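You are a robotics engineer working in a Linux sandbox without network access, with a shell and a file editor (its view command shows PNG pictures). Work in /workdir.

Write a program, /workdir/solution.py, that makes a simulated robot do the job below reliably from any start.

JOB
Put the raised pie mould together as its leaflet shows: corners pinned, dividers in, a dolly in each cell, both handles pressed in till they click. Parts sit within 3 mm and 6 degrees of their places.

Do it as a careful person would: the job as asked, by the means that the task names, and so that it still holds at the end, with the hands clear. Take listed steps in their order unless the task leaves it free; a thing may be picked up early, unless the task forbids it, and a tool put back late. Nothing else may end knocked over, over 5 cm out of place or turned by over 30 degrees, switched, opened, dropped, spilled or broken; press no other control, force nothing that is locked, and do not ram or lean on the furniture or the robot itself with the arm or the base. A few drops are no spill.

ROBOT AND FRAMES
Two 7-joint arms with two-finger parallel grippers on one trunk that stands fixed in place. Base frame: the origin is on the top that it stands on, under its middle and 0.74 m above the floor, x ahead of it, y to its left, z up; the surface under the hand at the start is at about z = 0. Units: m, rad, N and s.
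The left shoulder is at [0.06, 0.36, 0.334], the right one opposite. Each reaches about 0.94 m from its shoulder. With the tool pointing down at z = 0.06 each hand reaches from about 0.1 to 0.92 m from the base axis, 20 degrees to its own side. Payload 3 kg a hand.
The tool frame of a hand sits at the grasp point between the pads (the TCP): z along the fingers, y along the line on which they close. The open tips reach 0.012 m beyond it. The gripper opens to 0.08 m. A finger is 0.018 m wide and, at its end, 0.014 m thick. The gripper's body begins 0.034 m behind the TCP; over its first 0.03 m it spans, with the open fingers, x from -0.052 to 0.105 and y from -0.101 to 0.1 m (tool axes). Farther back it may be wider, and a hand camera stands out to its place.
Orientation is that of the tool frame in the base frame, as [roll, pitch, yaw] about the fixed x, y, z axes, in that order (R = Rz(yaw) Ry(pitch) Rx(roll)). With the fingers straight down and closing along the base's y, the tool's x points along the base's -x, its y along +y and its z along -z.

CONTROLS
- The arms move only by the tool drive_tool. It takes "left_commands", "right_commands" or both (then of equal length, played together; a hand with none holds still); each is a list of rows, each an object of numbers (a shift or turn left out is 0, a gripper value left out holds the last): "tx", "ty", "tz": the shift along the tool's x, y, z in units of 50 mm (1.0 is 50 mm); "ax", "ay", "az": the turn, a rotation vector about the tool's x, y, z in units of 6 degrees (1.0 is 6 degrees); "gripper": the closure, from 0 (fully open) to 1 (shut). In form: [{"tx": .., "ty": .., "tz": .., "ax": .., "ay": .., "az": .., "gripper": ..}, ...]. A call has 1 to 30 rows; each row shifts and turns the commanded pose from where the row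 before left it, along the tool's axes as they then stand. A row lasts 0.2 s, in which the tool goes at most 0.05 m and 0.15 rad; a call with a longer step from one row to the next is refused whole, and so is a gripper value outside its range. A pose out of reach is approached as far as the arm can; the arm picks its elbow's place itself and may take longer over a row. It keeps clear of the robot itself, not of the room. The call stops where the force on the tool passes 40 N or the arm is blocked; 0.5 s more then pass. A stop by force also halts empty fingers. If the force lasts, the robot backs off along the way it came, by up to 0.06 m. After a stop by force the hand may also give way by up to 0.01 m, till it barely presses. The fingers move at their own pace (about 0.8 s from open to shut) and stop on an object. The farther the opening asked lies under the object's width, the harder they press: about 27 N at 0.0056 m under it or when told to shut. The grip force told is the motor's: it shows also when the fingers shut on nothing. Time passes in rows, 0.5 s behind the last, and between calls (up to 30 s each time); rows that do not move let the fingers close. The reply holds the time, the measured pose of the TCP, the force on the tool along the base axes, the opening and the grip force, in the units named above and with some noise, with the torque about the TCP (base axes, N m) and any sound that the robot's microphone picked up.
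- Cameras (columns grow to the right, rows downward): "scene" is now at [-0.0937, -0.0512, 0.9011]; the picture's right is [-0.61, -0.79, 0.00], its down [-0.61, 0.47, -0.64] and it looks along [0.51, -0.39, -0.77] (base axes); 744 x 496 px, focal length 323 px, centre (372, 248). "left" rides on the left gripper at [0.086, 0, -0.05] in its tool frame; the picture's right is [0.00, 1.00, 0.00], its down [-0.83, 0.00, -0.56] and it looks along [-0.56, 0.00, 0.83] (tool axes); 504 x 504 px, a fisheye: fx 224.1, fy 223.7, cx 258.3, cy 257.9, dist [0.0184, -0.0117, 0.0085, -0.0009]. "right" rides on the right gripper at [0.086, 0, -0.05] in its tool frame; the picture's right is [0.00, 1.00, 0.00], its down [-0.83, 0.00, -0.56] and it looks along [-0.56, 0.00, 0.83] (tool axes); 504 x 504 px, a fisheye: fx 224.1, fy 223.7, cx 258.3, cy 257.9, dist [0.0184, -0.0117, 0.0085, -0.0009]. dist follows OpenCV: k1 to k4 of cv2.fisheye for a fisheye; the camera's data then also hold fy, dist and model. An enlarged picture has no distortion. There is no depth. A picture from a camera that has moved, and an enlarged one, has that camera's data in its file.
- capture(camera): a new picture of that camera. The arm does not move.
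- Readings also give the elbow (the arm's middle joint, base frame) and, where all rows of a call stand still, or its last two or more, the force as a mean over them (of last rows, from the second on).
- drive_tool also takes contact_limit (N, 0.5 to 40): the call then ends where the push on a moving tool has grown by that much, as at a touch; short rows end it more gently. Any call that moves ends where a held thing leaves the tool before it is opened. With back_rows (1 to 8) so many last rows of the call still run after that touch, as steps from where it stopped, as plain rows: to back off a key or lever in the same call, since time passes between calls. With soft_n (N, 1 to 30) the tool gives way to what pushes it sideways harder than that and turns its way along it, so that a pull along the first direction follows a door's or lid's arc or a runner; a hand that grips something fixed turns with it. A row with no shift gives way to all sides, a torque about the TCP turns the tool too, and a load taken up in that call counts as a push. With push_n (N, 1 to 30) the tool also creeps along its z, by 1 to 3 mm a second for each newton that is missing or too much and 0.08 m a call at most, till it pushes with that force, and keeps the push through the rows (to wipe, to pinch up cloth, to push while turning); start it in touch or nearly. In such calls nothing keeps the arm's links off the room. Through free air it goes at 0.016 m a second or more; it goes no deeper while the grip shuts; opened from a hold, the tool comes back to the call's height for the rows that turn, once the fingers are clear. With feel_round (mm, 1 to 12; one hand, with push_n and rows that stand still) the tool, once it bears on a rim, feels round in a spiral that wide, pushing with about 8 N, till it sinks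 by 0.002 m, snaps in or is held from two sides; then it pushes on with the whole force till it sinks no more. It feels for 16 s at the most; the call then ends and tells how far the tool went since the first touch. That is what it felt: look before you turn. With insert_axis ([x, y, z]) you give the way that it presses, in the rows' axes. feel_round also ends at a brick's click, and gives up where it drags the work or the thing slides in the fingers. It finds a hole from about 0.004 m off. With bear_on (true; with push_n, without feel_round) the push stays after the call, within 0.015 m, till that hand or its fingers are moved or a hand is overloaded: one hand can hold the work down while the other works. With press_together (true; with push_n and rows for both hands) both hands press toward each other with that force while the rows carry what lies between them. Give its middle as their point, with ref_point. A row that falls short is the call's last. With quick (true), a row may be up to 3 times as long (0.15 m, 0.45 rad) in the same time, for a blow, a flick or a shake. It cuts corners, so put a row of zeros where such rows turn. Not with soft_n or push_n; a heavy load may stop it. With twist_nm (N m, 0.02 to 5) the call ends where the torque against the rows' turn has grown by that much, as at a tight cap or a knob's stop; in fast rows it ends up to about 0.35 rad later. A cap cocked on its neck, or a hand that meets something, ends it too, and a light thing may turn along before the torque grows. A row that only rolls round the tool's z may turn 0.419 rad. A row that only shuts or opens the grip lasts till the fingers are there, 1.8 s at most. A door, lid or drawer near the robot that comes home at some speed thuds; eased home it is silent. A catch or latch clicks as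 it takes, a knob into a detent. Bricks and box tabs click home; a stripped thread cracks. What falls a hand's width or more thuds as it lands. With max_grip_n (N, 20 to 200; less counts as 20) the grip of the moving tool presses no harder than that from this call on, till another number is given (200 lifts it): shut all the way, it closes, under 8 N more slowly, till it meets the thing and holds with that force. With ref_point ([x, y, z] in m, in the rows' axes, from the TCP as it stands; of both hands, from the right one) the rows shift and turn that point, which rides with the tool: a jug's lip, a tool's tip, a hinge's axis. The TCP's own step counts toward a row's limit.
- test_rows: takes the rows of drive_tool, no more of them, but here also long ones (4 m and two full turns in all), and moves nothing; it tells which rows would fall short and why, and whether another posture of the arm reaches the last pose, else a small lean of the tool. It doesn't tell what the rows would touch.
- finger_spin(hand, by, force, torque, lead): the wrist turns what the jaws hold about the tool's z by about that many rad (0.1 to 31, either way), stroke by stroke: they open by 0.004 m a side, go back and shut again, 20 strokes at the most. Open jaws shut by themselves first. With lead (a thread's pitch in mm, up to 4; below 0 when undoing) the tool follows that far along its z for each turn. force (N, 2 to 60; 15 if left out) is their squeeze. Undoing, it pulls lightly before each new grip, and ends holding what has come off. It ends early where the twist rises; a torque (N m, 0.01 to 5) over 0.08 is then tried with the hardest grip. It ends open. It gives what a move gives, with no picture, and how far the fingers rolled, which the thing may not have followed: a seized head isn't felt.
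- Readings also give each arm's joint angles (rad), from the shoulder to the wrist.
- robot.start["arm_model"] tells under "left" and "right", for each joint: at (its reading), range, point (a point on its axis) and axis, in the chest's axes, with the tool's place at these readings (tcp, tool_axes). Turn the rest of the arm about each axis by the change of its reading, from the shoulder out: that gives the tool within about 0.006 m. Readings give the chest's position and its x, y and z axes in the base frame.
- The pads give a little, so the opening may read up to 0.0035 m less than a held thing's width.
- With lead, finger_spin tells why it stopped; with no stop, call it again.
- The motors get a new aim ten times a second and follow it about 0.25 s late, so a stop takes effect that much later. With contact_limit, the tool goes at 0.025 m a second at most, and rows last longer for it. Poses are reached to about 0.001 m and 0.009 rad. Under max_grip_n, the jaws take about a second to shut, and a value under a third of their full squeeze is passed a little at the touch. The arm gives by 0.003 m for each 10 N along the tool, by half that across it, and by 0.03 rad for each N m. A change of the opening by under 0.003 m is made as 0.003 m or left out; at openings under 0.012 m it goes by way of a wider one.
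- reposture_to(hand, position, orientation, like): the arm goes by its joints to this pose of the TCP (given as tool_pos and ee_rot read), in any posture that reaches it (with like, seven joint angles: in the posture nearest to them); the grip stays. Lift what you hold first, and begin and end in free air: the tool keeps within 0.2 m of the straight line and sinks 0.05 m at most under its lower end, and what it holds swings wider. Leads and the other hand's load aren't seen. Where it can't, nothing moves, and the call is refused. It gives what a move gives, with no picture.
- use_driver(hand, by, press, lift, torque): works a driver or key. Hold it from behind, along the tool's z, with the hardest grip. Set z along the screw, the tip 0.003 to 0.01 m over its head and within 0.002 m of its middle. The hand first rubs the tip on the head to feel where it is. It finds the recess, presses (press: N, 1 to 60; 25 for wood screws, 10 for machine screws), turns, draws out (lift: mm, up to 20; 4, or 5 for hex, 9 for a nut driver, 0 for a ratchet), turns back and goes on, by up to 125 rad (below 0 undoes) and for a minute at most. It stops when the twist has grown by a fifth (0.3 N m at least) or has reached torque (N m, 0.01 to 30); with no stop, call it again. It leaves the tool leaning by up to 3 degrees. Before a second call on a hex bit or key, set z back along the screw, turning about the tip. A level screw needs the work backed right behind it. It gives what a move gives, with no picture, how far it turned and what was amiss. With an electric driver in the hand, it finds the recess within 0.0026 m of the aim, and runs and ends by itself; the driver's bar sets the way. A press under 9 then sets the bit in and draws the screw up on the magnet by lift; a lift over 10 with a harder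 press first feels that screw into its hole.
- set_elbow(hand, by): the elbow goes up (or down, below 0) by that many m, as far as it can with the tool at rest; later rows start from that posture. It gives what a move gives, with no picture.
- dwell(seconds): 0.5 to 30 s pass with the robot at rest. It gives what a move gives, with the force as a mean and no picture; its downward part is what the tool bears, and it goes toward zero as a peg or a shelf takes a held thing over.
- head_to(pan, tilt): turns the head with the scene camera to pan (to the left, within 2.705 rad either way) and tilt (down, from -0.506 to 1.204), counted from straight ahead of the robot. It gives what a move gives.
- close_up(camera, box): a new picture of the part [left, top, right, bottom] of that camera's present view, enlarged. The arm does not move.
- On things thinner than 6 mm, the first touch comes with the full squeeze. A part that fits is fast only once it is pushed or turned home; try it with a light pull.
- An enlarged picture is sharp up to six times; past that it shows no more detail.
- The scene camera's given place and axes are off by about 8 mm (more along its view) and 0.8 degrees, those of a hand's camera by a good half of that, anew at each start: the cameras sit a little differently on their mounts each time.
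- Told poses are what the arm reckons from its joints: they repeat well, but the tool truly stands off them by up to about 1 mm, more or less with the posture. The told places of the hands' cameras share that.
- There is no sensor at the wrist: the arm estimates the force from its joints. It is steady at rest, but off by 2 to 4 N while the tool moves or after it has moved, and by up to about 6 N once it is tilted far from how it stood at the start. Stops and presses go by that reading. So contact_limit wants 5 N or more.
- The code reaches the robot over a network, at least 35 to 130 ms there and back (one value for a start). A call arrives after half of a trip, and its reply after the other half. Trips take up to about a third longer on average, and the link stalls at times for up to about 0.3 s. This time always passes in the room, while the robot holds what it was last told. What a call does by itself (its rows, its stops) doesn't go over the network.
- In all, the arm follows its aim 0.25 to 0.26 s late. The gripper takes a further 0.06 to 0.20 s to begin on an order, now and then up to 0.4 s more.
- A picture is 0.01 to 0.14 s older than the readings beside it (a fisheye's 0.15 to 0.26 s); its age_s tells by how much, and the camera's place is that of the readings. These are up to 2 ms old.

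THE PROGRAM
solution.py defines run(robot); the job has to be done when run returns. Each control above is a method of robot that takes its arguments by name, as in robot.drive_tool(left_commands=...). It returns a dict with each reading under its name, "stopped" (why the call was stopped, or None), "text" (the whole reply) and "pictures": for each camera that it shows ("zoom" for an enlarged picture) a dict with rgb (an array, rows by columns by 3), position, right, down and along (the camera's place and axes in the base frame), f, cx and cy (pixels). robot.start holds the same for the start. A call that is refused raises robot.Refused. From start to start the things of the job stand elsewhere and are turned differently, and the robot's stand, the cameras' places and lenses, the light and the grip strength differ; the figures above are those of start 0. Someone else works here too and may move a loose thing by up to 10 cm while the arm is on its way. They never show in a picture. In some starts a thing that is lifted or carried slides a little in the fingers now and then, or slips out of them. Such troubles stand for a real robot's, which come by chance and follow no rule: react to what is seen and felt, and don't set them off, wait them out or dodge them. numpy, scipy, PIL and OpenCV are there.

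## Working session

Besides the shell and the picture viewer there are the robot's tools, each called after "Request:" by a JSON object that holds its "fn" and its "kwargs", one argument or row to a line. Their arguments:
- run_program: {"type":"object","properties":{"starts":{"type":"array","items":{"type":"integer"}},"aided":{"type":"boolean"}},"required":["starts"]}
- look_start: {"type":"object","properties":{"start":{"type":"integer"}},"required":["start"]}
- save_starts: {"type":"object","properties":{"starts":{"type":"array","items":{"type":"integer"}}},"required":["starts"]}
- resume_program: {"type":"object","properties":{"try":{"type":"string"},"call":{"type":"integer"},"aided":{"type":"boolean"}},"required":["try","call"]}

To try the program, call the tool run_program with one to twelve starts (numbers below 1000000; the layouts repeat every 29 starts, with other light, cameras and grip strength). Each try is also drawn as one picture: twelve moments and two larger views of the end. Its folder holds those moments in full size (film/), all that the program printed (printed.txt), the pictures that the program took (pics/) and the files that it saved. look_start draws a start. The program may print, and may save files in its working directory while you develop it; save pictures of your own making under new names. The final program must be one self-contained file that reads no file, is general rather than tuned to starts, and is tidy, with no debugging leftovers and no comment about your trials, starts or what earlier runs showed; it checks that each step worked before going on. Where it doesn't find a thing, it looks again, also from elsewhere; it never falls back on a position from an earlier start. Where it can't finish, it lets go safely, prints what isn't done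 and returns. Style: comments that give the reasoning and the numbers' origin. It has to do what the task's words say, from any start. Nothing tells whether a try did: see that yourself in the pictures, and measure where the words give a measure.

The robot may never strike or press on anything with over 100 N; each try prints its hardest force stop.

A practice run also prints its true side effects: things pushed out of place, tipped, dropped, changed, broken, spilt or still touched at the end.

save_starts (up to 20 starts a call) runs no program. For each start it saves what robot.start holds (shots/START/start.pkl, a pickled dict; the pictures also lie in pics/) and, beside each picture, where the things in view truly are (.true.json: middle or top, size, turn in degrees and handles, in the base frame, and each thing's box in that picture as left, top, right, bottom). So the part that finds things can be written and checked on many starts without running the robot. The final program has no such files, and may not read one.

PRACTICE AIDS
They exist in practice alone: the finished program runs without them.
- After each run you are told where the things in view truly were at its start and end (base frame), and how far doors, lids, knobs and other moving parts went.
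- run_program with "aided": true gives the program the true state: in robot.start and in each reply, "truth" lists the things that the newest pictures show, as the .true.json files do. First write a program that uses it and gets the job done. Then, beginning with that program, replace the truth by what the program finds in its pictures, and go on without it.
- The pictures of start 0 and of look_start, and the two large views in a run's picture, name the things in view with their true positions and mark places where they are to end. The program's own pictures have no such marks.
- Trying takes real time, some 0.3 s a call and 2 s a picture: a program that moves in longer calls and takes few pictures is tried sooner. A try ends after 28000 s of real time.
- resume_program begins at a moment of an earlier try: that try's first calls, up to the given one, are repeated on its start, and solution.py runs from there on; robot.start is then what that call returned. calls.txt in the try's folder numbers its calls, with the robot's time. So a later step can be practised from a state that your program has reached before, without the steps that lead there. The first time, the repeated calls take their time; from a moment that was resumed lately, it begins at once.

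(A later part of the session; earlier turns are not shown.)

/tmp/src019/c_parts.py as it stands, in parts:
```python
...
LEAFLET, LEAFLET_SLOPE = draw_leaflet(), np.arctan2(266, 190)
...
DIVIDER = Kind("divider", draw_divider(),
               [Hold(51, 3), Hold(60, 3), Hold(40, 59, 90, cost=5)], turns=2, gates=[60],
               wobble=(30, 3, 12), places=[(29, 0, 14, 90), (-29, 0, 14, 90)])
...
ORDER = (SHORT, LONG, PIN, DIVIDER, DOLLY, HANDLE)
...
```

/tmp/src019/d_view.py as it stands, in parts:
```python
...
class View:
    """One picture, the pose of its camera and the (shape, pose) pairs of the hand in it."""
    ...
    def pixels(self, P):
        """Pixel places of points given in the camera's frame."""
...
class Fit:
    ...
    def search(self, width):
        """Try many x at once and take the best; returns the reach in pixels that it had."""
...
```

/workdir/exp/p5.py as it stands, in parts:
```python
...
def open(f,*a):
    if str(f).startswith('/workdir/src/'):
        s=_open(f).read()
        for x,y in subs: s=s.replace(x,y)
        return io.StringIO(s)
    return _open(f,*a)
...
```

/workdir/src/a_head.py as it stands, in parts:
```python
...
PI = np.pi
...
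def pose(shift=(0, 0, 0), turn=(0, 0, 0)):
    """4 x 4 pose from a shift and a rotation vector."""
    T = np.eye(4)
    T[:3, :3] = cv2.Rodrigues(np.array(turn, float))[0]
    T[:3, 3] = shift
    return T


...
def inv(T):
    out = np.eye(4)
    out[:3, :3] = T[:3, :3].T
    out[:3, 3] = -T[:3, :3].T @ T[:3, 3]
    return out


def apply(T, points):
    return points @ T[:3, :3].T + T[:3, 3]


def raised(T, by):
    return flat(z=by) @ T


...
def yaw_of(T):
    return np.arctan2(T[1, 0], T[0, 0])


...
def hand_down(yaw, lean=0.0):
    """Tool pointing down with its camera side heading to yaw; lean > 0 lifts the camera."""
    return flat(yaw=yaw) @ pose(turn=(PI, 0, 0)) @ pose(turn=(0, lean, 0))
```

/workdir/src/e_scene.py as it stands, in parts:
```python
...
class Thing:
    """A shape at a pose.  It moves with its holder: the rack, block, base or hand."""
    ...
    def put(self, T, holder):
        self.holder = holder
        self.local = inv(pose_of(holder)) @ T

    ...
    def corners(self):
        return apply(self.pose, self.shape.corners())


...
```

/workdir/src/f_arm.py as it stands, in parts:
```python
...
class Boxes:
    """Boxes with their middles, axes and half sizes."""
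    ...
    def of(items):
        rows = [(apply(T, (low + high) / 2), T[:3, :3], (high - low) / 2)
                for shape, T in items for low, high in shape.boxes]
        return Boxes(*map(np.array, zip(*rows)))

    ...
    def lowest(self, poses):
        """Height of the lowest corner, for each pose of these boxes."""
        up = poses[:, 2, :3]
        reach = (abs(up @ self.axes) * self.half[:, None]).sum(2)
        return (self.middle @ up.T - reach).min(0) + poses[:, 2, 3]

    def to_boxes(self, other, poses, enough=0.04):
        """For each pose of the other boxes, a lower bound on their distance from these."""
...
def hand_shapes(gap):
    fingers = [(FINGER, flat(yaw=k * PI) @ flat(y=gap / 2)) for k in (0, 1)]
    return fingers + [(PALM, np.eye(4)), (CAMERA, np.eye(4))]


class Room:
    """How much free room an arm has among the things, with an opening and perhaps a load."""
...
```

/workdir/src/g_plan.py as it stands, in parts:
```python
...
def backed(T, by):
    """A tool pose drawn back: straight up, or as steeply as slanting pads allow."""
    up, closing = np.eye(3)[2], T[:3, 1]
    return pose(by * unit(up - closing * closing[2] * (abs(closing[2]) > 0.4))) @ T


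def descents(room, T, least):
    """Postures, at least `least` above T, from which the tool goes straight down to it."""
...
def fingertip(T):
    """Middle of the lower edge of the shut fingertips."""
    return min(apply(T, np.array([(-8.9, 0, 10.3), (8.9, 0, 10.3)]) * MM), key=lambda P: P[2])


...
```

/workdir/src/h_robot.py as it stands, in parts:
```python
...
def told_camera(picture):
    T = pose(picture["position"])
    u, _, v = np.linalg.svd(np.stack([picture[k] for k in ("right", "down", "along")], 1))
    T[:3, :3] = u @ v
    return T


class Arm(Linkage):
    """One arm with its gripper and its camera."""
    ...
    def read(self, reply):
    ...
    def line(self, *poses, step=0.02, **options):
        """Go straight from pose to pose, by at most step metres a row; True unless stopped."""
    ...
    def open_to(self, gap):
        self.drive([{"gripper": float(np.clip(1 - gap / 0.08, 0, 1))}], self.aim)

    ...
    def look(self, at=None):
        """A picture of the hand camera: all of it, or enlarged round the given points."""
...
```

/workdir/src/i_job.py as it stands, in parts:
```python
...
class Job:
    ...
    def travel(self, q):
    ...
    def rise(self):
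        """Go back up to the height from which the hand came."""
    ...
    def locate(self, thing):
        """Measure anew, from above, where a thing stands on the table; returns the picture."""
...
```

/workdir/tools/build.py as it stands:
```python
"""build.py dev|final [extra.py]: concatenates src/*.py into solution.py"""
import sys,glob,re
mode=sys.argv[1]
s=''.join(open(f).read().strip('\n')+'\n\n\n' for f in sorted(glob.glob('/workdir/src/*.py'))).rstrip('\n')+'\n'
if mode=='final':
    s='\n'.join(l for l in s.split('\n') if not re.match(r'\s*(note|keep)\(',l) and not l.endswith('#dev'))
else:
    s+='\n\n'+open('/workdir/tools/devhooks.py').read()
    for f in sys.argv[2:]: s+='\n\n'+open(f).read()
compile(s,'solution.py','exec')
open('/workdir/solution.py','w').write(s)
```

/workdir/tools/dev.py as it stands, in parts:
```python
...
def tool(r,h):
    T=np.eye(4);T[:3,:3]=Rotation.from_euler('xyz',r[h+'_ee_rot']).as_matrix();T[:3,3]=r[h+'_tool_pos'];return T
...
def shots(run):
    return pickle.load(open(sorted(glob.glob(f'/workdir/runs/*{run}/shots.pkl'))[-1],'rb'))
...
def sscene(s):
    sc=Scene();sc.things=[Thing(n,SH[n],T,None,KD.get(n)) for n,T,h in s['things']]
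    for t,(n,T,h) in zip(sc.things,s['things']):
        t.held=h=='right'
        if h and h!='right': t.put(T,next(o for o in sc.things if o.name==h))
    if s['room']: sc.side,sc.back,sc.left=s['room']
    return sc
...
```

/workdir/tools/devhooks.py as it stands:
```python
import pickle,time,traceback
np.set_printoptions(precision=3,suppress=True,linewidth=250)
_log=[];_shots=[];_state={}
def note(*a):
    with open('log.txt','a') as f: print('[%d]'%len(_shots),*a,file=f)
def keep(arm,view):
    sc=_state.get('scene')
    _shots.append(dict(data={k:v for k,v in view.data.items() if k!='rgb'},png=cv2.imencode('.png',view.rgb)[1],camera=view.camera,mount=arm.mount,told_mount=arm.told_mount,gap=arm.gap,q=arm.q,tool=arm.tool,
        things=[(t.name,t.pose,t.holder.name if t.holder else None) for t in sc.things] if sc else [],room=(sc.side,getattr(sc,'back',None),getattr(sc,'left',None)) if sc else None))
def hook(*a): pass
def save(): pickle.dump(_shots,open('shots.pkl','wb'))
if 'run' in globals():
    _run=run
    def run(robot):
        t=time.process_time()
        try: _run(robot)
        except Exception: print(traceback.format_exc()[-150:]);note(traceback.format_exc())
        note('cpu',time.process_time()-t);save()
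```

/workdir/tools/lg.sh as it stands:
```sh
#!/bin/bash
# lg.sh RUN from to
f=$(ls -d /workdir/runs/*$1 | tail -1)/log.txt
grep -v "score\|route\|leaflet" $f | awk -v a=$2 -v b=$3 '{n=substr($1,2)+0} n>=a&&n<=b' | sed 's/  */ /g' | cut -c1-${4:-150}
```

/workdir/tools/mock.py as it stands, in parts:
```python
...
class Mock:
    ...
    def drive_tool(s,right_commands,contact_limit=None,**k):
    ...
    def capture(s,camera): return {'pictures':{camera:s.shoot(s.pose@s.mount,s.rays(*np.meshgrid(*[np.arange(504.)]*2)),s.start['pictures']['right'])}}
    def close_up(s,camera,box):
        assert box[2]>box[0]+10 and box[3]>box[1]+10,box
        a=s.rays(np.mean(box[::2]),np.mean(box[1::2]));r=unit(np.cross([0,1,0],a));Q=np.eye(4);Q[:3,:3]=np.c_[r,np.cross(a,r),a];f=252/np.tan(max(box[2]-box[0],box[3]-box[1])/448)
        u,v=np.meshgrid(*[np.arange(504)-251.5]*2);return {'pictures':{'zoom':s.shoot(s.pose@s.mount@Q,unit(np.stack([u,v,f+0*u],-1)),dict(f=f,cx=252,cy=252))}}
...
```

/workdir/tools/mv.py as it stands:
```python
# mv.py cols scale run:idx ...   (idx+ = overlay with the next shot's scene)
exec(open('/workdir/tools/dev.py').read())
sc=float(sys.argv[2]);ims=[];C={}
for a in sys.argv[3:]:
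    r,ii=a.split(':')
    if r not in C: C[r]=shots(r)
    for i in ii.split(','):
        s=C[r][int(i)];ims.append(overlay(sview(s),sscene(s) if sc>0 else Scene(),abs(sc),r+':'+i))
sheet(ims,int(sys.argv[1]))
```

View /workdir/view/a.png

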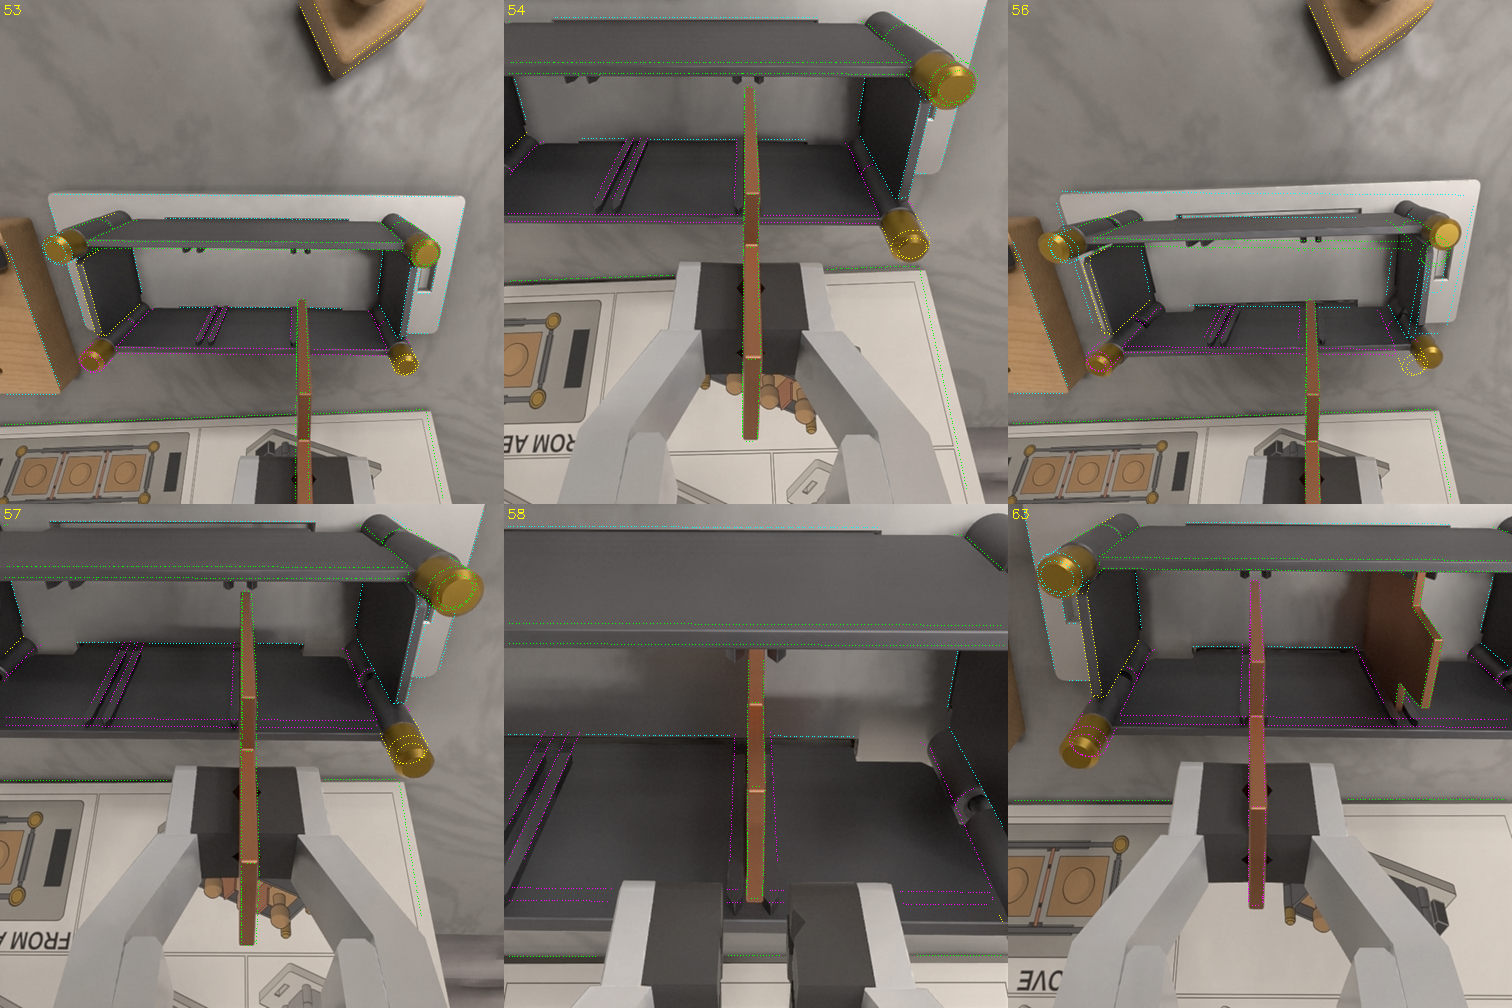

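```bash
cd /workdir && grep -n "MOVE handle\|TROUBLE" runs/020_start123/log.txt | cut -c1-150 | sed 's/  */ /g' | tail -12; tools/lg.sh 020_start123 118 133 200 | grep -v "calibr\|refused\|off post\|held\|dolly" | sed 's/right joints allow.*right tool//' | head -30; grep -B4 "arm was blocked" runs/020_start124/log.txt | sed 's/  */ /g' | cut -c1-170
```

```text
391:[83] TROUBLE the arm does not take the posture that was planned
442:[97] MOVE handle base [-0.12 0. ] cost 3.5 lean 0.30 [ 0. -0.1 -0.5 2.6 -0.3 1. -0.4] [ 1.1 0.9 -1.9 2.8 1.1 1.4 0. ] t 808.3
465:[103] MOVE handle block [-0.041 -0.047] cost 3.8 lean -0.35 [ 1.1 1.2 -1.6 2.6 1.4 0.9 0. ] [-0.6 -0.1 -0.1 2.6 0.3 0.9 -2.5] t 849.7
487:[108] MOVE handle base [0.12 0. ] cost 5.5 lean 1.00 [ 0.2 0.4 -0.6 2.1 -0.2 1.6 -0.4] [ 0.9 -0.2 -0.3 2.8 -0.7 1.4 -0.3] t 907.7
492:[110] TROUBLE the fingers met something at the handle
500:[113] MOVE handle base [0.12 0. ] cost 5.3 lean 1.00 [ 0.1 0.3 -0.5 2.1 -0.3 1.6 -0.4] [ 0.7 -0.2 -0.1 2.8 -0.7 1.4 -0.3] t 930.8
505:[115] TROUBLE the fingers met something at the handle
513:[118] MOVE handle base [0.12 0. ] cost 5.3 lean 1.00 [ 0.1 0.3 -0.4 2.1 -0.3 1.6 -0.4] [ 0.7 -0.2 -0.1 2.8 -0.7 1.4 -0.3] t 957.2
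518:[120] TROUBLE the fingers met something at the handle
526:[123] MOVE handle base [0.12 0. ] cost 5.3 lean 1.00 [ 0.1 0.3 -0.5 2.1 -0.3 1.6 -0.4] [ 0.7 -0.2 -0.1 2.8 -0.7 1.4 -0.3] t 980.5
531:[125] TROUBLE the fingers met something at the handle
539:[128] MOVE handle base [0.12 0. ] cost 5.3 lean 1.00 [ 0.2 0.4 -0.6 2.1 -0.3 1.6 -0.4] [ 0.9 -0.2 -0.3 2.8 -0.7 1.4 -0.3] t 1005.9
[118] fit base [ 0.6 -1. -1. -0.3 0.6 1.6] sup 0.52 0.52 n 1261
[118] fit rack [ 0.1 1.5 -0. 0.1 -0. 1.4] sup 0.86 0.87 n 576
[118] fit block [ 0.7 -0.5 -0.3 -0.3 0.1 -3.6] sup 0.71 0.72 n 215
[118] MOVE handle base [0.12 0. ] cost 5.3 lean 1.00 [ 0.1 0.3 -0.4 2.1 -0.3 1.6 -0.4] [ 0.7 -0.2 -0.1 2.8 -0.7 1.4 -0.3] t 957.2
[119] fit block [-0.2 1.5 -0.1 -0. 0.1 6.3] sup 0.67 0.67 n 353
[120] fit handle [-1. -0.5 -0.4 0.2 -0.2 -4.3] sup 0.80 0.84 n 159
[120] STOP stopped in row 3 (right hand): the arm was blocked (hand on something outside); the commanded pose is now the measured one [-1.4 1.1 -0.1] 0.0579
[120] TROUBLE the fingers met something at the handle
[123] fit base [-0.8 1.4 -0.8 0.2 0.7 -1.5] sup 0.50 0.51 n 1292
[123] fit rack [-0.2 0.5 0.6 0.3 -0.1 -1.6] sup 0.80 0.80 n 576
[123] fit block [-1.2 0.1 -0.4 -0.1 0.1 -6.3] sup 0.55 0.56 n 218
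[123] MOVE handle base [0.12 0. ] cost 5.3 lean 1.00 [ 0.1 0.3 -0.5 2.1 -0.3 1.6 -0.4] [ 0.7 -0.2 -0.1 2.8 -0.7 1.4 -0.3] t 980.5
[124] fit block [ 1.4 -1.8 0.3 -0.1 -0.5 6.5] sup 0.66 0.67 n 330
[125] fit handle [ 0.4 -0.8 -0.3 0.3 0.3 -6. ] sup 0.77 0.81 n 160
[125] STOP stopped in row 3 (right hand): the arm was blocked; the commanded pose is now the measured one [-1.6 0.7 -0.8] 0.0579
[125] TROUBLE the fingers met something at the handle
[128] fit base [ 1.7 -0.7 -0.5 0.4 0.6 -0.6] sup 0.55 0.55 n 1292
[128] fit rack [ 0.4 -2. 0.4 0.2 -0.1 1.2] sup 0.87 0.87 n 575
[128] fit block [ 0.6 1.1 -0.2 -0.3 0. -6.9] sup 0.74 0.75 n 218
[128] MOVE handle base [0.12 0. ] cost 5.3 lean 1.00 [ 0.2 0.4 -0.6 2.1 -0.3 1.6 -0.4] [ 0.9 -0.2 -0.3 2.8 -0.7 1.4 -0.3] t 1005.9
[129] fit block [-0.3 -0.2 0. -0.2 -0. 6.7] sup 0.67 0.68 n 353
[130] fit handle [-0.2 -0.1 -0.5 0.1 0.2 -4.3] sup 0.83 0.86 n 159
[130] miss [ 0.1 -0.2 0.1] lag [ 0.2 -0.6] [-1. 4. 3.] [-1.8 2.1 0.4]
[130] gap 0.0474 [-1.7 1.7 0.4]
[132] fit base [-1.8 0.4 0.4 -1.7 4.2 0.3] sup 0.56 0.56 n 2035
[133] fit base alone [ 0.2 -0. 0.4 -0.3 -1.2 -1.2] sup 0.73 0.73 n 572
[133] miss [0.7 0.4 0.1] lag [-0.5 0.4] [ 0. 4. -0.] [-0.1 4. -1. ]
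[133] miss [-0. -0.6 0.4] lag [0.4 0.6] [ 0. 2. -0.] [ 0.7 3.8 -0.7]
[133] binds 6.280484188753631 [-0.1 3.5 -1. ]
[133] HEARD heard: snap 1043.2
[110] fit handle [ 1.3 -0.7 -0.6 -0.7 1.7 -4.3] sup 0.79 0.80 n 208
[110] miss [-0.1 0.3 -0.2] lag [-0. -0.2] [ 1. -0. -1.] [2.1 0.5 0.4]
[110] gap 0.048 [2.2 0.3 0.5]
[110] route 441
[110] STOP stopped (right hand): the arm was blocked (arm near the robot's body); the commanded pose is now the measured one [ 1.1 -0.5 0.9] 0.048
```

```bash
cd /workdir && cat > exp/g1.py <<'E'
exec(open('/workdir/tools/dev.py').read())
S=shots('020_start123');s=S[119];sc=sscene(s)
T=backed(s['tool'],-.028);print(T[:3,3])
for sh,H in hand_shapes(s['gap']):
    for lo,hi in sh.boxes:
        b=Boxes(apply(H,(lo+hi)/2)[None],H[None,:3,:3],((hi-lo)/2)[None])
        d=[(round(Boxes.of([(t.shape,t.pose)]).to_boxes(b,T[None])[0]*1000,1),t.name) for t in sc.things if t.name!='leaflet']+[(round(b.lowest(T[None])[0]*1000,1),'table')]
        print(lo*1000,hi*1000,sorted(d)[:2])
blk=[t for t in sc.things if t.name=='block'][0]
print(apply(inv(T),blk.corners())[1::2]*1000)
E
python exp/g1.py | tail -11; ls runs/020_start123/film | head -20
```

```text
[ -21. -104.  -46.] [ 21. 104. -34.] [(np.float64(29.7), 'block'), (np.float64(30.3), 'handle')]
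[ -25. -104.  -65.] [ 25. 104. -46.] [(np.float64(32.8), 'block'), (np.float64(40.0), 'base')]
[ -32. -104. -118.] [ 32. 104. -65.] [(np.float64(37.2), 'block'), (np.float64(40.0), 'base')]
[-52. -17. -83.] [-24.  17. -45.] [(np.float64(9.8), 'block'), (np.float64(40.0), 'base')]
[ -32.  -92. -158.] [  32.   92. -118.] [(np.float64(40.0), 'base'), (np.float64(40.0), 'block')]
[ 74. -14. -86.] [113.  14. -49.] [(np.float64(40.0), 'base'), (np.float64(40.0), 'block')]
[  28.   -7. -105.] [ 80.   7. -70.] [(np.float64(40.0), 'base'), (np.float64(40.0), 'block')]
[[ -12.632   24.061   34.503]
 [ -82.878   24.637  -74.883]
 [ -12.73  -105.938   33.88 ]
 [ -82.976 -105.361  -75.505]]
00_0s.png
01_51s.png
02_88s.png
03_111s.png
04_157s.png
05_219s.png
06_307s.png
07_429s.png
08_654s.png
09_774s.png
10_916s.png
11_1053s.png
```

```bash
cd /workdir && python exp/g1.py | head -5; awk '$2>957 && $2<975 || $2>1005&&$2<1020' runs/020_start123/calls.txt | tr '\n' ';'; grep -h "STOP.*blocked" runs/0[12]*/log.txt | cut -c1-110 | sed 's/^[^ ]* STOP//' | sed 's/;.*//' | sort | uniq -c; python - <<'E'
import re,glob,collections,numpy as np
d=collections.defaultdict(list)
for f in glob.glob('/workdir/runs/0[12][90]_*/log.txt'):
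    for b in open(f).read().split(' MOVE ')[1:]:
        m=re.search(r'patted (\S+)',b)
        if m and 'TROUBLE' not in b: d[float(re.search(r'lean (\S+)',b)[1])].append(float(m[1])*1000)
for k in sorted(d): print(k,len(d[k]),np.percentile(d[k],[0,50,100]).round(1))
E
```

```text
[ 0.391 -0.565  0.061]
[-8.9  0.  -5.2] [ 8.9 14.3 10.3] [(np.float64(4.8), 'handle'), (np.float64(16.9), 'block')]
[ -9.45   8.15 -14.6 ] [ 9.45 21.05 -5.2 ] [(np.float64(13.0), 'handle'), (np.float64(27.3), 'block')]
[-10.     13.125 -24.   ] [ 10.   26.6 -14.6] [(np.float64(21.0), 'handle'), (np.float64(33.8), 'block')]
[-10.  11. -40.] [ 10.  27. -25.] [(np.float64(26.5), 'handle'), (np.float64(37.7), 'block')]
511 957.2 s reposture_to;512 957.3 s capture;513 962.7 s drive_tool;514 964.3 s reposture_to;515 966.0 s reposture_to;516 966.0 s close_up;517 967.6 s drive_tool;518 969.7 s drive_tool;519 969.8 s close_up;520 971.6 s drive_tool;521 972.4 s drive_tool;522 973.4 s drive_tool;545 1005.9 s reposture_to;546 1005.9 s capture;547 1011.4 s drive_tool;548 1013.8 s reposture_to;549 1015.3 s reposture_to;550 1015.4 s close_up;551 1017.7 s drive_tool;552 1019.8 s drive_tool;553 1019.9 s close_up;      1  stopped (right hand): the arm was blocked (arm near the robot's body)
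      2  stopped in row 3 (right hand): the arm was blocked
      2  stopped in row 3 (right hand): the arm was blocked (hand on something outside)
      1  stopped in row 6 (right hand): the arm was blocked (forearm on something outside)
0.18 1 [1.8 1.8 1.8]
0.2 31 [0.5 1.2 2. ]
0.3 4 [0.9 1.2 1.7]
0.45 8 [-1.   1.2  1.9]
0.6 10 [0.4 1.  2.2]
0.8 8 [0.2 1.  1.6]
1.15 1 [1.2 1.2 1.2]
```

```bash
cd /workdir && cat > exp/x6.py <<'E'
def run(robot):
    arm=Arm(robot,'right')
    z0=arm.tool[2,3]
    for i in range(18):
        v=-arm.tool[2,:3]*0.002/0.05
        r=robot.drive_tool(right_commands=[dict(tx=v[0],ty=v[1],tz=v[2])]);arm.read(r)
        print(i,'%.1f'%((arm.tool[2,3]-z0)*1000),arm.force,r['right_wrist_torque'],(r['stopped'] or '')[20:80])
        if arm.force[2]>12: break
    s=robot.capture(camera='scene')['pictures']['scene']
    v=View(s,told_camera(s));uv=v.pixels(apply(inv(v.camera),arm.tool[:3,3]))
    robot.close_up(camera='scene',box=[uv[0]-60,uv[1]-50,uv[0]+60,uv[1]+40])
E
python tools/build.py dev exp/x6.py
```

```text
(no output)
```

Request:
{"fn": "resume_program", "kwargs": {
  "try": "020_start123",
  "call": 519
}}

```text
start 123: the program crashed; ended at 972 s after 0 calls; force stops 0; side effects: none; picture: runs/021_start123/film.png
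truly, at the start (base frame, m): mould base middle [0.276, -0.459, 0.007], turned 81.0 degrees; long mould wall middle [0.421, -0.099, 0.044], turned -91.0 degrees; short mould wall middle [0.362, -0.042, 0.044], turned -91.0 degrees; copper divider middle [0.302, -0.041, 0.048], turned -91.0 degrees; long mould wall middle [0.481, -0.1, 0.044], turned -91.0 degrees; short mould wall middle [0.36, -0.154, 0.044], turned -91.0 degrees; copper divider middle [0.3, -0.153, 0.048], turned -91.0 degrees; corner pin middle [0.435, -0.582, 0.048], turned -85.0 degrees; corner pin middle [0.438, -0.625, 0.048], turned -85.0 degrees; corner pin middle [0.481, -0.577, 0.048], turned -85.0 degrees; corner pin middle [0.484, -0.621, 0.048], turned -85.0 degrees; pie dolly middle [0.14, -0.477, 0.045], turned 169.0 degrees; pie dolly middle [0.459, -0.349, 0.045], turned 58.0 degrees; pie dolly middle [0.14, -0.557, 0.045], turned 161.0 degrees; mould handle middle [0.388, -0.567, 0.043], turned 5.0 degrees; mould handle middle [0.396, -0.648, 0.043], turned 5.0 degrees
truly, at the end (base frame, m): mould base middle [0.276, -0.459, 0.007], turned 81.0 degrees; long mould wall middle [0.309, -0.465, 0.04], turned -99.0 degrees; short mould wall middle [0.261, -0.548, 0.04], turned 171.0 degrees; copper divider middle [0.273, -0.488, 0.063], turned 170.0 degrees; long mould wall middle [0.243, -0.454, 0.04], turned 81.0 degrees; short mould wall middle [0.29, -0.371, 0.04], turned 171.0 degrees; copper divider middle [0.28, -0.43, 0.053], turned 171.0 degrees; corner pin middle [0.323, -0.376, 0.049], turned -145.0 degrees; corner pin middle [0.258, -0.365, 0.049], turned -77.0 degrees; corner pin middle [0.294, -0.554, 0.049], turned -151.0 degrees; corner pin middle [0.228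, -0.543, 0.049], turned -122.0 degrees; pie dolly middle [0.286, -0.4, 0.059], turned -100.0 degrees; pie dolly middle [0.266, -0.517, 0.059], turned -9.0 degrees; pie dolly middle [0.277, -0.46, 0.059], turned 171.0 degrees; mould handle middle [0.256, -0.578, 0.025], turned -99.0 degrees; mould handle middle [0.387, -0.567, 0.043], turned -175.0 degrees
Traceback (most recent call last):
  File "solution.py", line 2032, in run
    arm=Arm(robot,'right')
  File "solution.py", line 1374, in __init__
    self.lens = View(robot.start["pictures"][name], None)
                     ~~~~~~~~~~~~~~~~~~~~~~~^^^^^^
KeyError: 'right'
```

```bash
cd /workdir && sed -i "s/    arm=Arm(robot,'right')/    robot.start['pictures'].update(robot.capture(camera='right')['pictures']);arm=Arm(robot,'right')/" exp/x6.py && python tools/build.py dev exp/x6.py
```

```text
(no output)
```

Request:
{"fn": "resume_program", "kwargs": {
  "try": "020_start123",
  "call": 519
}}

```text
start 123: the program ran to its end; ended at 985 s after 21 calls; force stops 0; side effects: none; picture: runs/022_start123/film.png
truly, at the start (base frame, m): mould base middle [0.276, -0.459, 0.007], turned 81.0 degrees; long mould wall middle [0.421, -0.099, 0.044], turned -91.0 degrees; short mould wall middle [0.362, -0.042, 0.044], turned -91.0 degrees; copper divider middle [0.302, -0.041, 0.048], turned -91.0 degrees; long mould wall middle [0.481, -0.1, 0.044], turned -91.0 degrees; short mould wall middle [0.36, -0.154, 0.044], turned -91.0 degrees; copper divider middle [0.3, -0.153, 0.048], turned -91.0 degrees; corner pin middle [0.435, -0.582, 0.048], turned -85.0 degrees; corner pin middle [0.438, -0.625, 0.048], turned -85.0 degrees; corner pin middle [0.481, -0.577, 0.048], turned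 -85.0 degrees; corner pin middle [0.484, -0.621, 0.048], turned -85.0 degrees; pie dolly middle [0.14, -0.477, 0.045], turned 169.0 degrees; pie dolly middle [0.459, -0.349, 0.045], turned 58.0 degrees; pie dolly middle [0.14, -0.557, 0.045], turned 161.0 degrees; mould handle middle [0.388, -0.567, 0.043], turned 5.0 degrees; mould handle middle [0.396, -0.648, 0.043], turned 5.0 degrees
truly, at the end (base frame, m): mould base middle [0.276, -0.459, 0.007], turned 81.0 degrees; long mould wall middle [0.309, -0.465, 0.04], turned -99.0 degrees; short mould wall middle [0.261, -0.548, 0.04], turned 171.0 degrees; copper divider middle [0.273, -0.488, 0.063], turned 170.0 degrees; long mould wall middle [0.243, -0.454, 0.04], turned 81.0 degrees; short mould wall middle [0.29, -0.371, 0.04], turned 171.0 degrees; copper divider middle [0.28, -0.43, 0.053], turned 171.0 degrees; corner pin middle [0.323, -0.376, 0.049], turned -145.0 degrees; corner pin middle [0.258, -0.365, 0.049], turned -77.0 degrees; corner pin middle [0.294, -0.554, 0.049], turned -151.0 degrees; corner pin middle [0.228, -0.543, 0.049], turned -122.0 degrees; pie dolly middle [0.286, -0.4, 0.059], turned -100.0 degrees; pie dolly middle [0.266, -0.517, 0.059], turned -9.0 degrees; pie dolly middle [0.277, -0.46, 0.059], turned 171.0 degrees; mould handle middle [0.256, -0.578, 0.025], turned -99.0 degrees; mould handle middle [0.387, -0.567, 0.043], turned -175.0 degrees
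0 -2.2 [-0.9  1.8  0.3] [-0.12, -0.02, 0.11] 
1 -4.1 [-0.4  1.9  0.1] [-0.25, -0.05, 0.19] 
2 -6.2 [-0.2  1.6  0.4] [-0.09, 0.01, 0.21] 
3 -8.2 [0.  1.7 0.3] [-0.27, 0.13, 0.13] 
4 -10.5 [-0.2  1.8  0.3] [-0.2, 0.09, -0.03] 
5 -12.4 [-0.5  1.7  0.1] [-0.35, 0.12, 0.13] 
6 -14.6 [-0.6  1.3  0.4] [-0.08, 0.02, 0.18] 
7 -15.7 [-0.7  1.2  0.5] [-0.18, -0.12, 0.09] 
8 -18.5 [-1.   1.1 -0.4] [-0.19, -0.04, 0.09] 
9 -20.6 [-1.4  1.7 -0.1] [-0.18, -0.11, 0.08] 
10 -22.4 [-1.3  1.5 -0.4] [-0.15, 0.08, 0.14] 
11 -24.6 [-1.   1.5 -0.4] [-0.29, -0.01, 0.11] 
12 -26.6 [-1.1  1.6 -0.4] [-0.33, -0.06, 0.09] 
13 -28.7 [-0.7  1.5 -0.2] [-0.24, -0.03, 0.15] 
14 -30.2 [-0.6  1.4 -0.7] [-0.08, 0.18, 0.18] 
15 -32.3 [-0.7  1.1 -0.3] [-0.18, -0.02, 0.08] 
16 -34.4 [-0.8  0.7 -0.1] [-0.12, 0.04, 0.09] 
17 -36.6 [-1.3  0.3  0.3] [-0.14, -0.04, 0.03]
```

```bash
cd /workdir && cat > tools/state.py <<'E'
# state.py RUN SHOT > file: code that restores a Job from a shot (for resume experiments)
exec(open('/workdir/tools/dev.py').read())
s=shots(sys.argv[1])[int(sys.argv[2])]
print('STATE=',repr(dict(mount=s['mount'].tolist(),room=tuple(map(float,s['room'])),things=[(n,T.round(6).tolist(),h) for n,T,h in s['things']])))
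print('''
def restored(robot):
    for c in ('right','left'): robot.start.setdefault('pictures',{}).update(robot.capture(camera=c)['pictures'])
    job=Job(robot);sc=job.scene;job.unseen=[];job.arm.mount=np.array(STATE['mount']);job.arm.calibrated=True
    sc.side,sc.back,sc.left=STATE['room'];KD={k.name:k for k in ORDER};H=dict(base=sc.base,rack=sc.rack,block=sc.block,right=job.arm)
    for n,T,h in STATE['things']:
        t=H.get(n) or Thing(n,KD[n].shape if n in KD else LEAFLET,kind=KD.get(n));t.put(np.array(T),None);sc.things.append(t)
    for t,(n,T,h) in zip(sc.things,STATE['things']):
        if h: t.put(np.array(T),H[h]);t.home=t.clicked=h=='base'
    return job
''')
E
python tools/state.py 020_start123 119 > /tmp/state.py; cat > exp/x6.py <<'E'
def run(robot):
    job=restored(robot);arm=job.arm;sc=job.scene
    arm.line(raised(arm.aim,.1))
    part=min([t for t in sc.things if t.kind is DIVIDER],key=lambda t:t.pose[1,3])
    arm.open_to(0)
    top=apply(part.pose,np.array([0,0,.078]))
    for yaw in (0,PI):
        T=hand_down(yaw_of(part.pose)+yaw,0.3);T=pose(top-fingertip(T))@T
        q,c=descents(Room(sc,arm,0,without=sc.base),T,.05)
        if len(q): break
    job.travel(q[c.argmin()]);job.locate(sc.base)
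    top=apply(part.pose,np.array([0,0,.078]));T=pose(top-fingertip(T))@T
    arm.line(raised(T,.04));arm.look(part.corners());arm.line(raised(T,.012))
    for i in range(10):
        arm.line(raised(arm.aim,-.0015));print('%.1f'%((arm.tool-T)[2,3]*1000),arm.force)
        if arm.force[2]>32: break
    job.rise();arm.look(part.corners());save()
E
python tools/build.py dev /tmp/state.py exp/x6.py
```

```text
(no output)
```

Request:
{"fn": "resume_program", "kwargs": {
  "try": "020_start123",
  "call": 519
}}

```text
start 123: the program ran to its end; ended at 991 s after 21 calls; force stops 0; side effects: none; picture: runs/023_start123/film.png
truly, at the start (base frame, m): mould base middle [0.276, -0.459, 0.007], turned 81.0 degrees; long mould wall middle [0.421, -0.099, 0.044], turned -91.0 degrees; short mould wall middle [0.362, -0.042, 0.044], turned -91.0 degrees; copper divider middle [0.302, -0.041, 0.048], turned -91.0 degrees; long mould wall middle [0.481, -0.1, 0.044], turned -91.0 degrees; short mould wall middle [0.36, -0.154, 0.044], turned -91.0 degrees; copper divider middle [0.3, -0.153, 0.048], turned -91.0 degrees; corner pin middle [0.435, -0.582, 0.048], turned -85.0 degrees; corner pin middle [0.438, -0.625, 0.048], turned -85.0 degrees; corner pin middle [0.481, -0.577, 0.048], turned -85.0 degrees; corner pin middle [0.484, -0.621, 0.048], turned -85.0 degrees; pie dolly middle [0.14, -0.477, 0.045], turned 169.0 degrees; pie dolly middle [0.459, -0.349, 0.045], turned 58.0 degrees; pie dolly middle [0.14, -0.557, 0.045], turned 161.0 degrees; mould handle middle [0.388, -0.567, 0.043], turned 5.0 degrees; mould handle middle [0.396, -0.648, 0.043], turned 5.0 degrees
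truly, at the end (base frame, m): mould base middle [0.276, -0.459, 0.007], turned 81.0 degrees; long mould wall middle [0.309, -0.465, 0.04], turned -99.0 degrees; short mould wall middle [0.261, -0.548, 0.04], turned 171.0 degrees; copper divider middle [0.274, -0.488, 0.056], turned 170.0 degrees; long mould wall middle [0.243, -0.454, 0.04], turned 81.0 degrees; short mould wall middle [0.29, -0.371, 0.04], turned 171.0 degrees; copper divider middle [0.28, -0.43, 0.053], turned 171.0 degrees; corner pin middle [0.323, -0.376, 0.049], turned -144.0 degrees; corner pin middle [0.258, -0.365, 0.049], turned -77.0 degrees; corner pin middle [0.294, -0.554, 0.049], turned -151.0 degrees; corner pin middle [0.228, -0.543, 0.049], turned -122.0 degrees; pie dolly middle [0.286, -0.4, 0.059], turned -100.0 degrees; pie dolly middle [0.266, -0.517, 0.059], turned -9.0 degrees; pie dolly middle [0.277, -0.46, 0.059], turned 171.0 degrees; mould handle middle [0.256, -0.578, 0.025], turned -99.0 degrees; mould handle middle [0.387, -0.567, 0.043], turned -175.0 degrees
11.2 [-0.9  1.   2.6]
10.7 [-0.3  1.1  6.2]
10.1 [-0.1  0.5  8.3]
9.6 [-0.1  0.7  9.4]
8.5 [-0.4  0.8 11.1]
7.1 [ 0.   0.2 14. ]
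6.4 [-0.3  1.6 16.2]
5.9 [-0.1  1.  17.8]
4.9 [-0.2  4.1 21.2]
4.0 [-0.9  2.  22.7]
```

```bash
cd /workdir && python tools/mv.py 3 1.0 023_start123:1,2 020_start120:54
```

```text
(no output)
```

View /workdir/view/a.png

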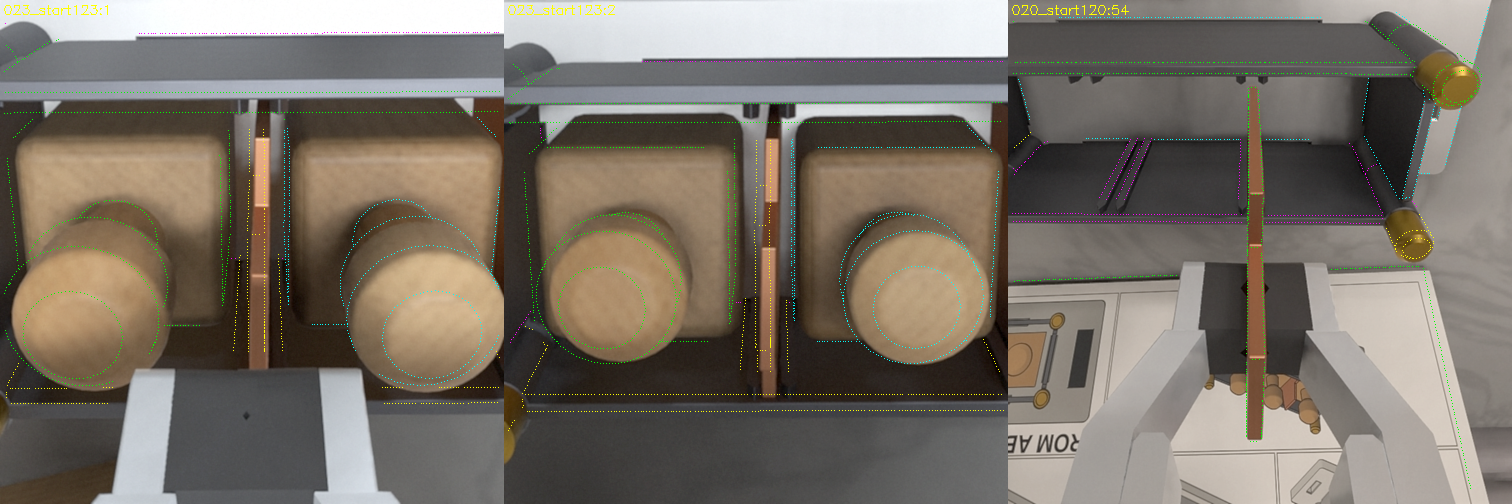

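```bash
cd /workdir && cat > tools/bs.py <<'E'
import re,glob,sys,numpy as np
for f in sorted(glob.glob('/workdir/runs/%s_*/log.txt'%sys.argv[1])):
    for b in open(f).read().split(' MOVE ')[1:]:
        if b.startswith(sys.argv[2]):
            b=b.split(' tow ')[0];nm=b.split(' [')[0].rsplit(' ',1)[0]
            g=lambda p:' | '.join(' '.join('%.1f'%float(v) for v in x.split()) for x in re.findall(p,b))
            held=re.findall(r'held \[(.*?)\]',b);held=' '.join(held[-3].split()) if held else ''
            after=re.findall(r'seat.*\n(?:.*\n)*?.*fit %s +\[(.*?)\]'%nm,b)
            print(f.split('/')[-2][9:],b.split(' [')[0][-4:],re.search(r'lean (\S+)',b)[1],'held',held,' binds',g(r'binds (\S+)'),' seat',g(r'seat \[(.*?)\]'),' after',' '.join(after[0].split()) if after else '')
E
python tools/bs.py 020 long
```

```text
116 base 0.20 held -0.4 -0.7 0.4 -3.8 -6. -4.3  binds   seat -0.4 -0.3 -0.3  after -0.1 0.1 0.5 -6.3 -0.7 1.5
116 base 0.45 held -1. -0. -0.6 0.4 -3.1 -1.  binds 8.5 | 8.5  seat 1.7 -1.5 -0.1  after 0.3 -0. -0.1 8.5 0.2 1.5
117 base 0.45 held -0.1 -0. -0.7 -0.1 -8.2 0.2  binds   seat 0.5 -0.2 -0.0  after 0.5 -0.3 0.2 -7.6 -0.1 -0.4
117 base 0.45 held 0.5 0.4 -0.8 -2.3 -9.5 2.1  binds 5.5  seat 0.1 0.1 -0.4  after -0.2 -0.2 0.2 -2.2 0. -2.
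118 base 0.20 held 0. -0. 0.3 -1.5 -1.9 0.1  binds 7.5  seat -0.3 0.2 -0.1  after -0.4 -0. -0.3 0.9 0.2 0.3
118 base 0.20 held -0.1 -0.1 -0. -5.2 -1.4 -2.5  binds 6.7  seat -0.3 -0.4 0.4  after 0.2 -0.6 -0. -0.5 -0.4 -1.7
119 base 0.20 held 0.1 -0.4 0.4 -3.5 10.6 -2.7  binds   seat -0.6 -0.3 -0.9  after -0.5 0.4 -0.1 10.1 -0.6 -1.2
119 base 0.20 held -0.2 -0.3 0.1 -2.4 -0.9 -1.  binds   seat 0.1 -0.2 -0.0  after 0.2 -0.1 0.2 0.5 -0.4 0.1
120 base 0.20 held 0.6 0. 1.1 -2. 6.5 -0.1  binds   seat -0.4 0.1 -0.9  after 0.3 0.4 -0.4 9.6 -0.5 -1.5
120 base 0.30 held 0.9 -0.4 0.5 -2.3 2.1 -3.6  binds 7.8 | 7.7  seat 0.6 -0.3 -0.9  after 0.1 0.5 -0.4 -2.3 0.8 -0.3
121 base 0.20 held 0.1 -0.1 0. 1.3 2.9 0.5  binds   seat -0.6 -0.0 0.2  after -0.5 0.5 -0.2 5. -0.2 -1.4
121 base 0.20 held 0.2 -0. -0.5 -3. -3.2 -1.2  binds   seat -0.2 -0.5 0.1  after -0.4 -0.1 0.6 -1.5 0.2 0.5
122 base 0.20 held 0.2 0.2 0.1 -0.6 1. -0.4  binds 8.2  seat 0.1 0.4 0.5  after 0.1 0.1 0.3 -2.8 -0. -1.8
122 base 0.20 held 0. 0.1 0.7 0. 3.6 1.1  binds 8.5 | 7.7  seat -0.7 0.1 -1.2  after -0.4 -0.1 0. 2.5 -0.4 -21.1
123 base 0.45 held -0.4 0.5 0.4 -1.6 1.1 -0.9  binds   seat -0.0 -0.4 -0.0  after 0.2 -0. 0.3 2.9 -0.1 1.4
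123 base 0.20 held -0.2 0.2 -0.7 -2. -13.4 0.1  binds 4.8  seat -0.2 0.3 -0.8  after -0. 0.2 -0.7 -2.8 -0.4 -2.9
124 base 0.20 held 0.2 -0.4 0. -1.7 -2.6 -1.9  binds 8.6 | 5.6  seat 0.9 -0.3 0.2  after 1.2 0. -0.4 10.6 0.1 -0.
124 base 0.30 held -0.2 0. 0.2 -2.9 -1.4 -1.4  binds 8.5 | 8.4  seat -0.5 -0.3 -0.1  after -0.4 -0.6 0.2 4.7 0.4 0.8
126 base 0.45 held 0.1 0.3 0.9 4.8 -8.2 -0.5  binds 7.9 | 7.8  seat -1.0 -0.8 -0.9  after -0.7 -0.6 -0.4 1.5 -0. 0.4
126 base 0.20 held -0.1 -0.1 0.3 -6. 1.8 0.5  binds   seat 0.4 0.1 -0.3  after 0.2 -0.4 -0.4 0.7 -0.2 -0.6
127 base 0.20 held 0.4 0.2 -0.1 1.7 -2.3 -0.6  binds 8.5  seat 0.2 0.4 0.1  after -0. 0.5 0.2 0.3 0.3 -2.7
127 base 0.45 held 0.3 0.8 1. 2.4 -6.6 1.2  binds 8.0 | 8.0  seat 0.0 -0.9 -0.5  after -0.1 -0.5 0.1 -2.5 0. 0.1
```

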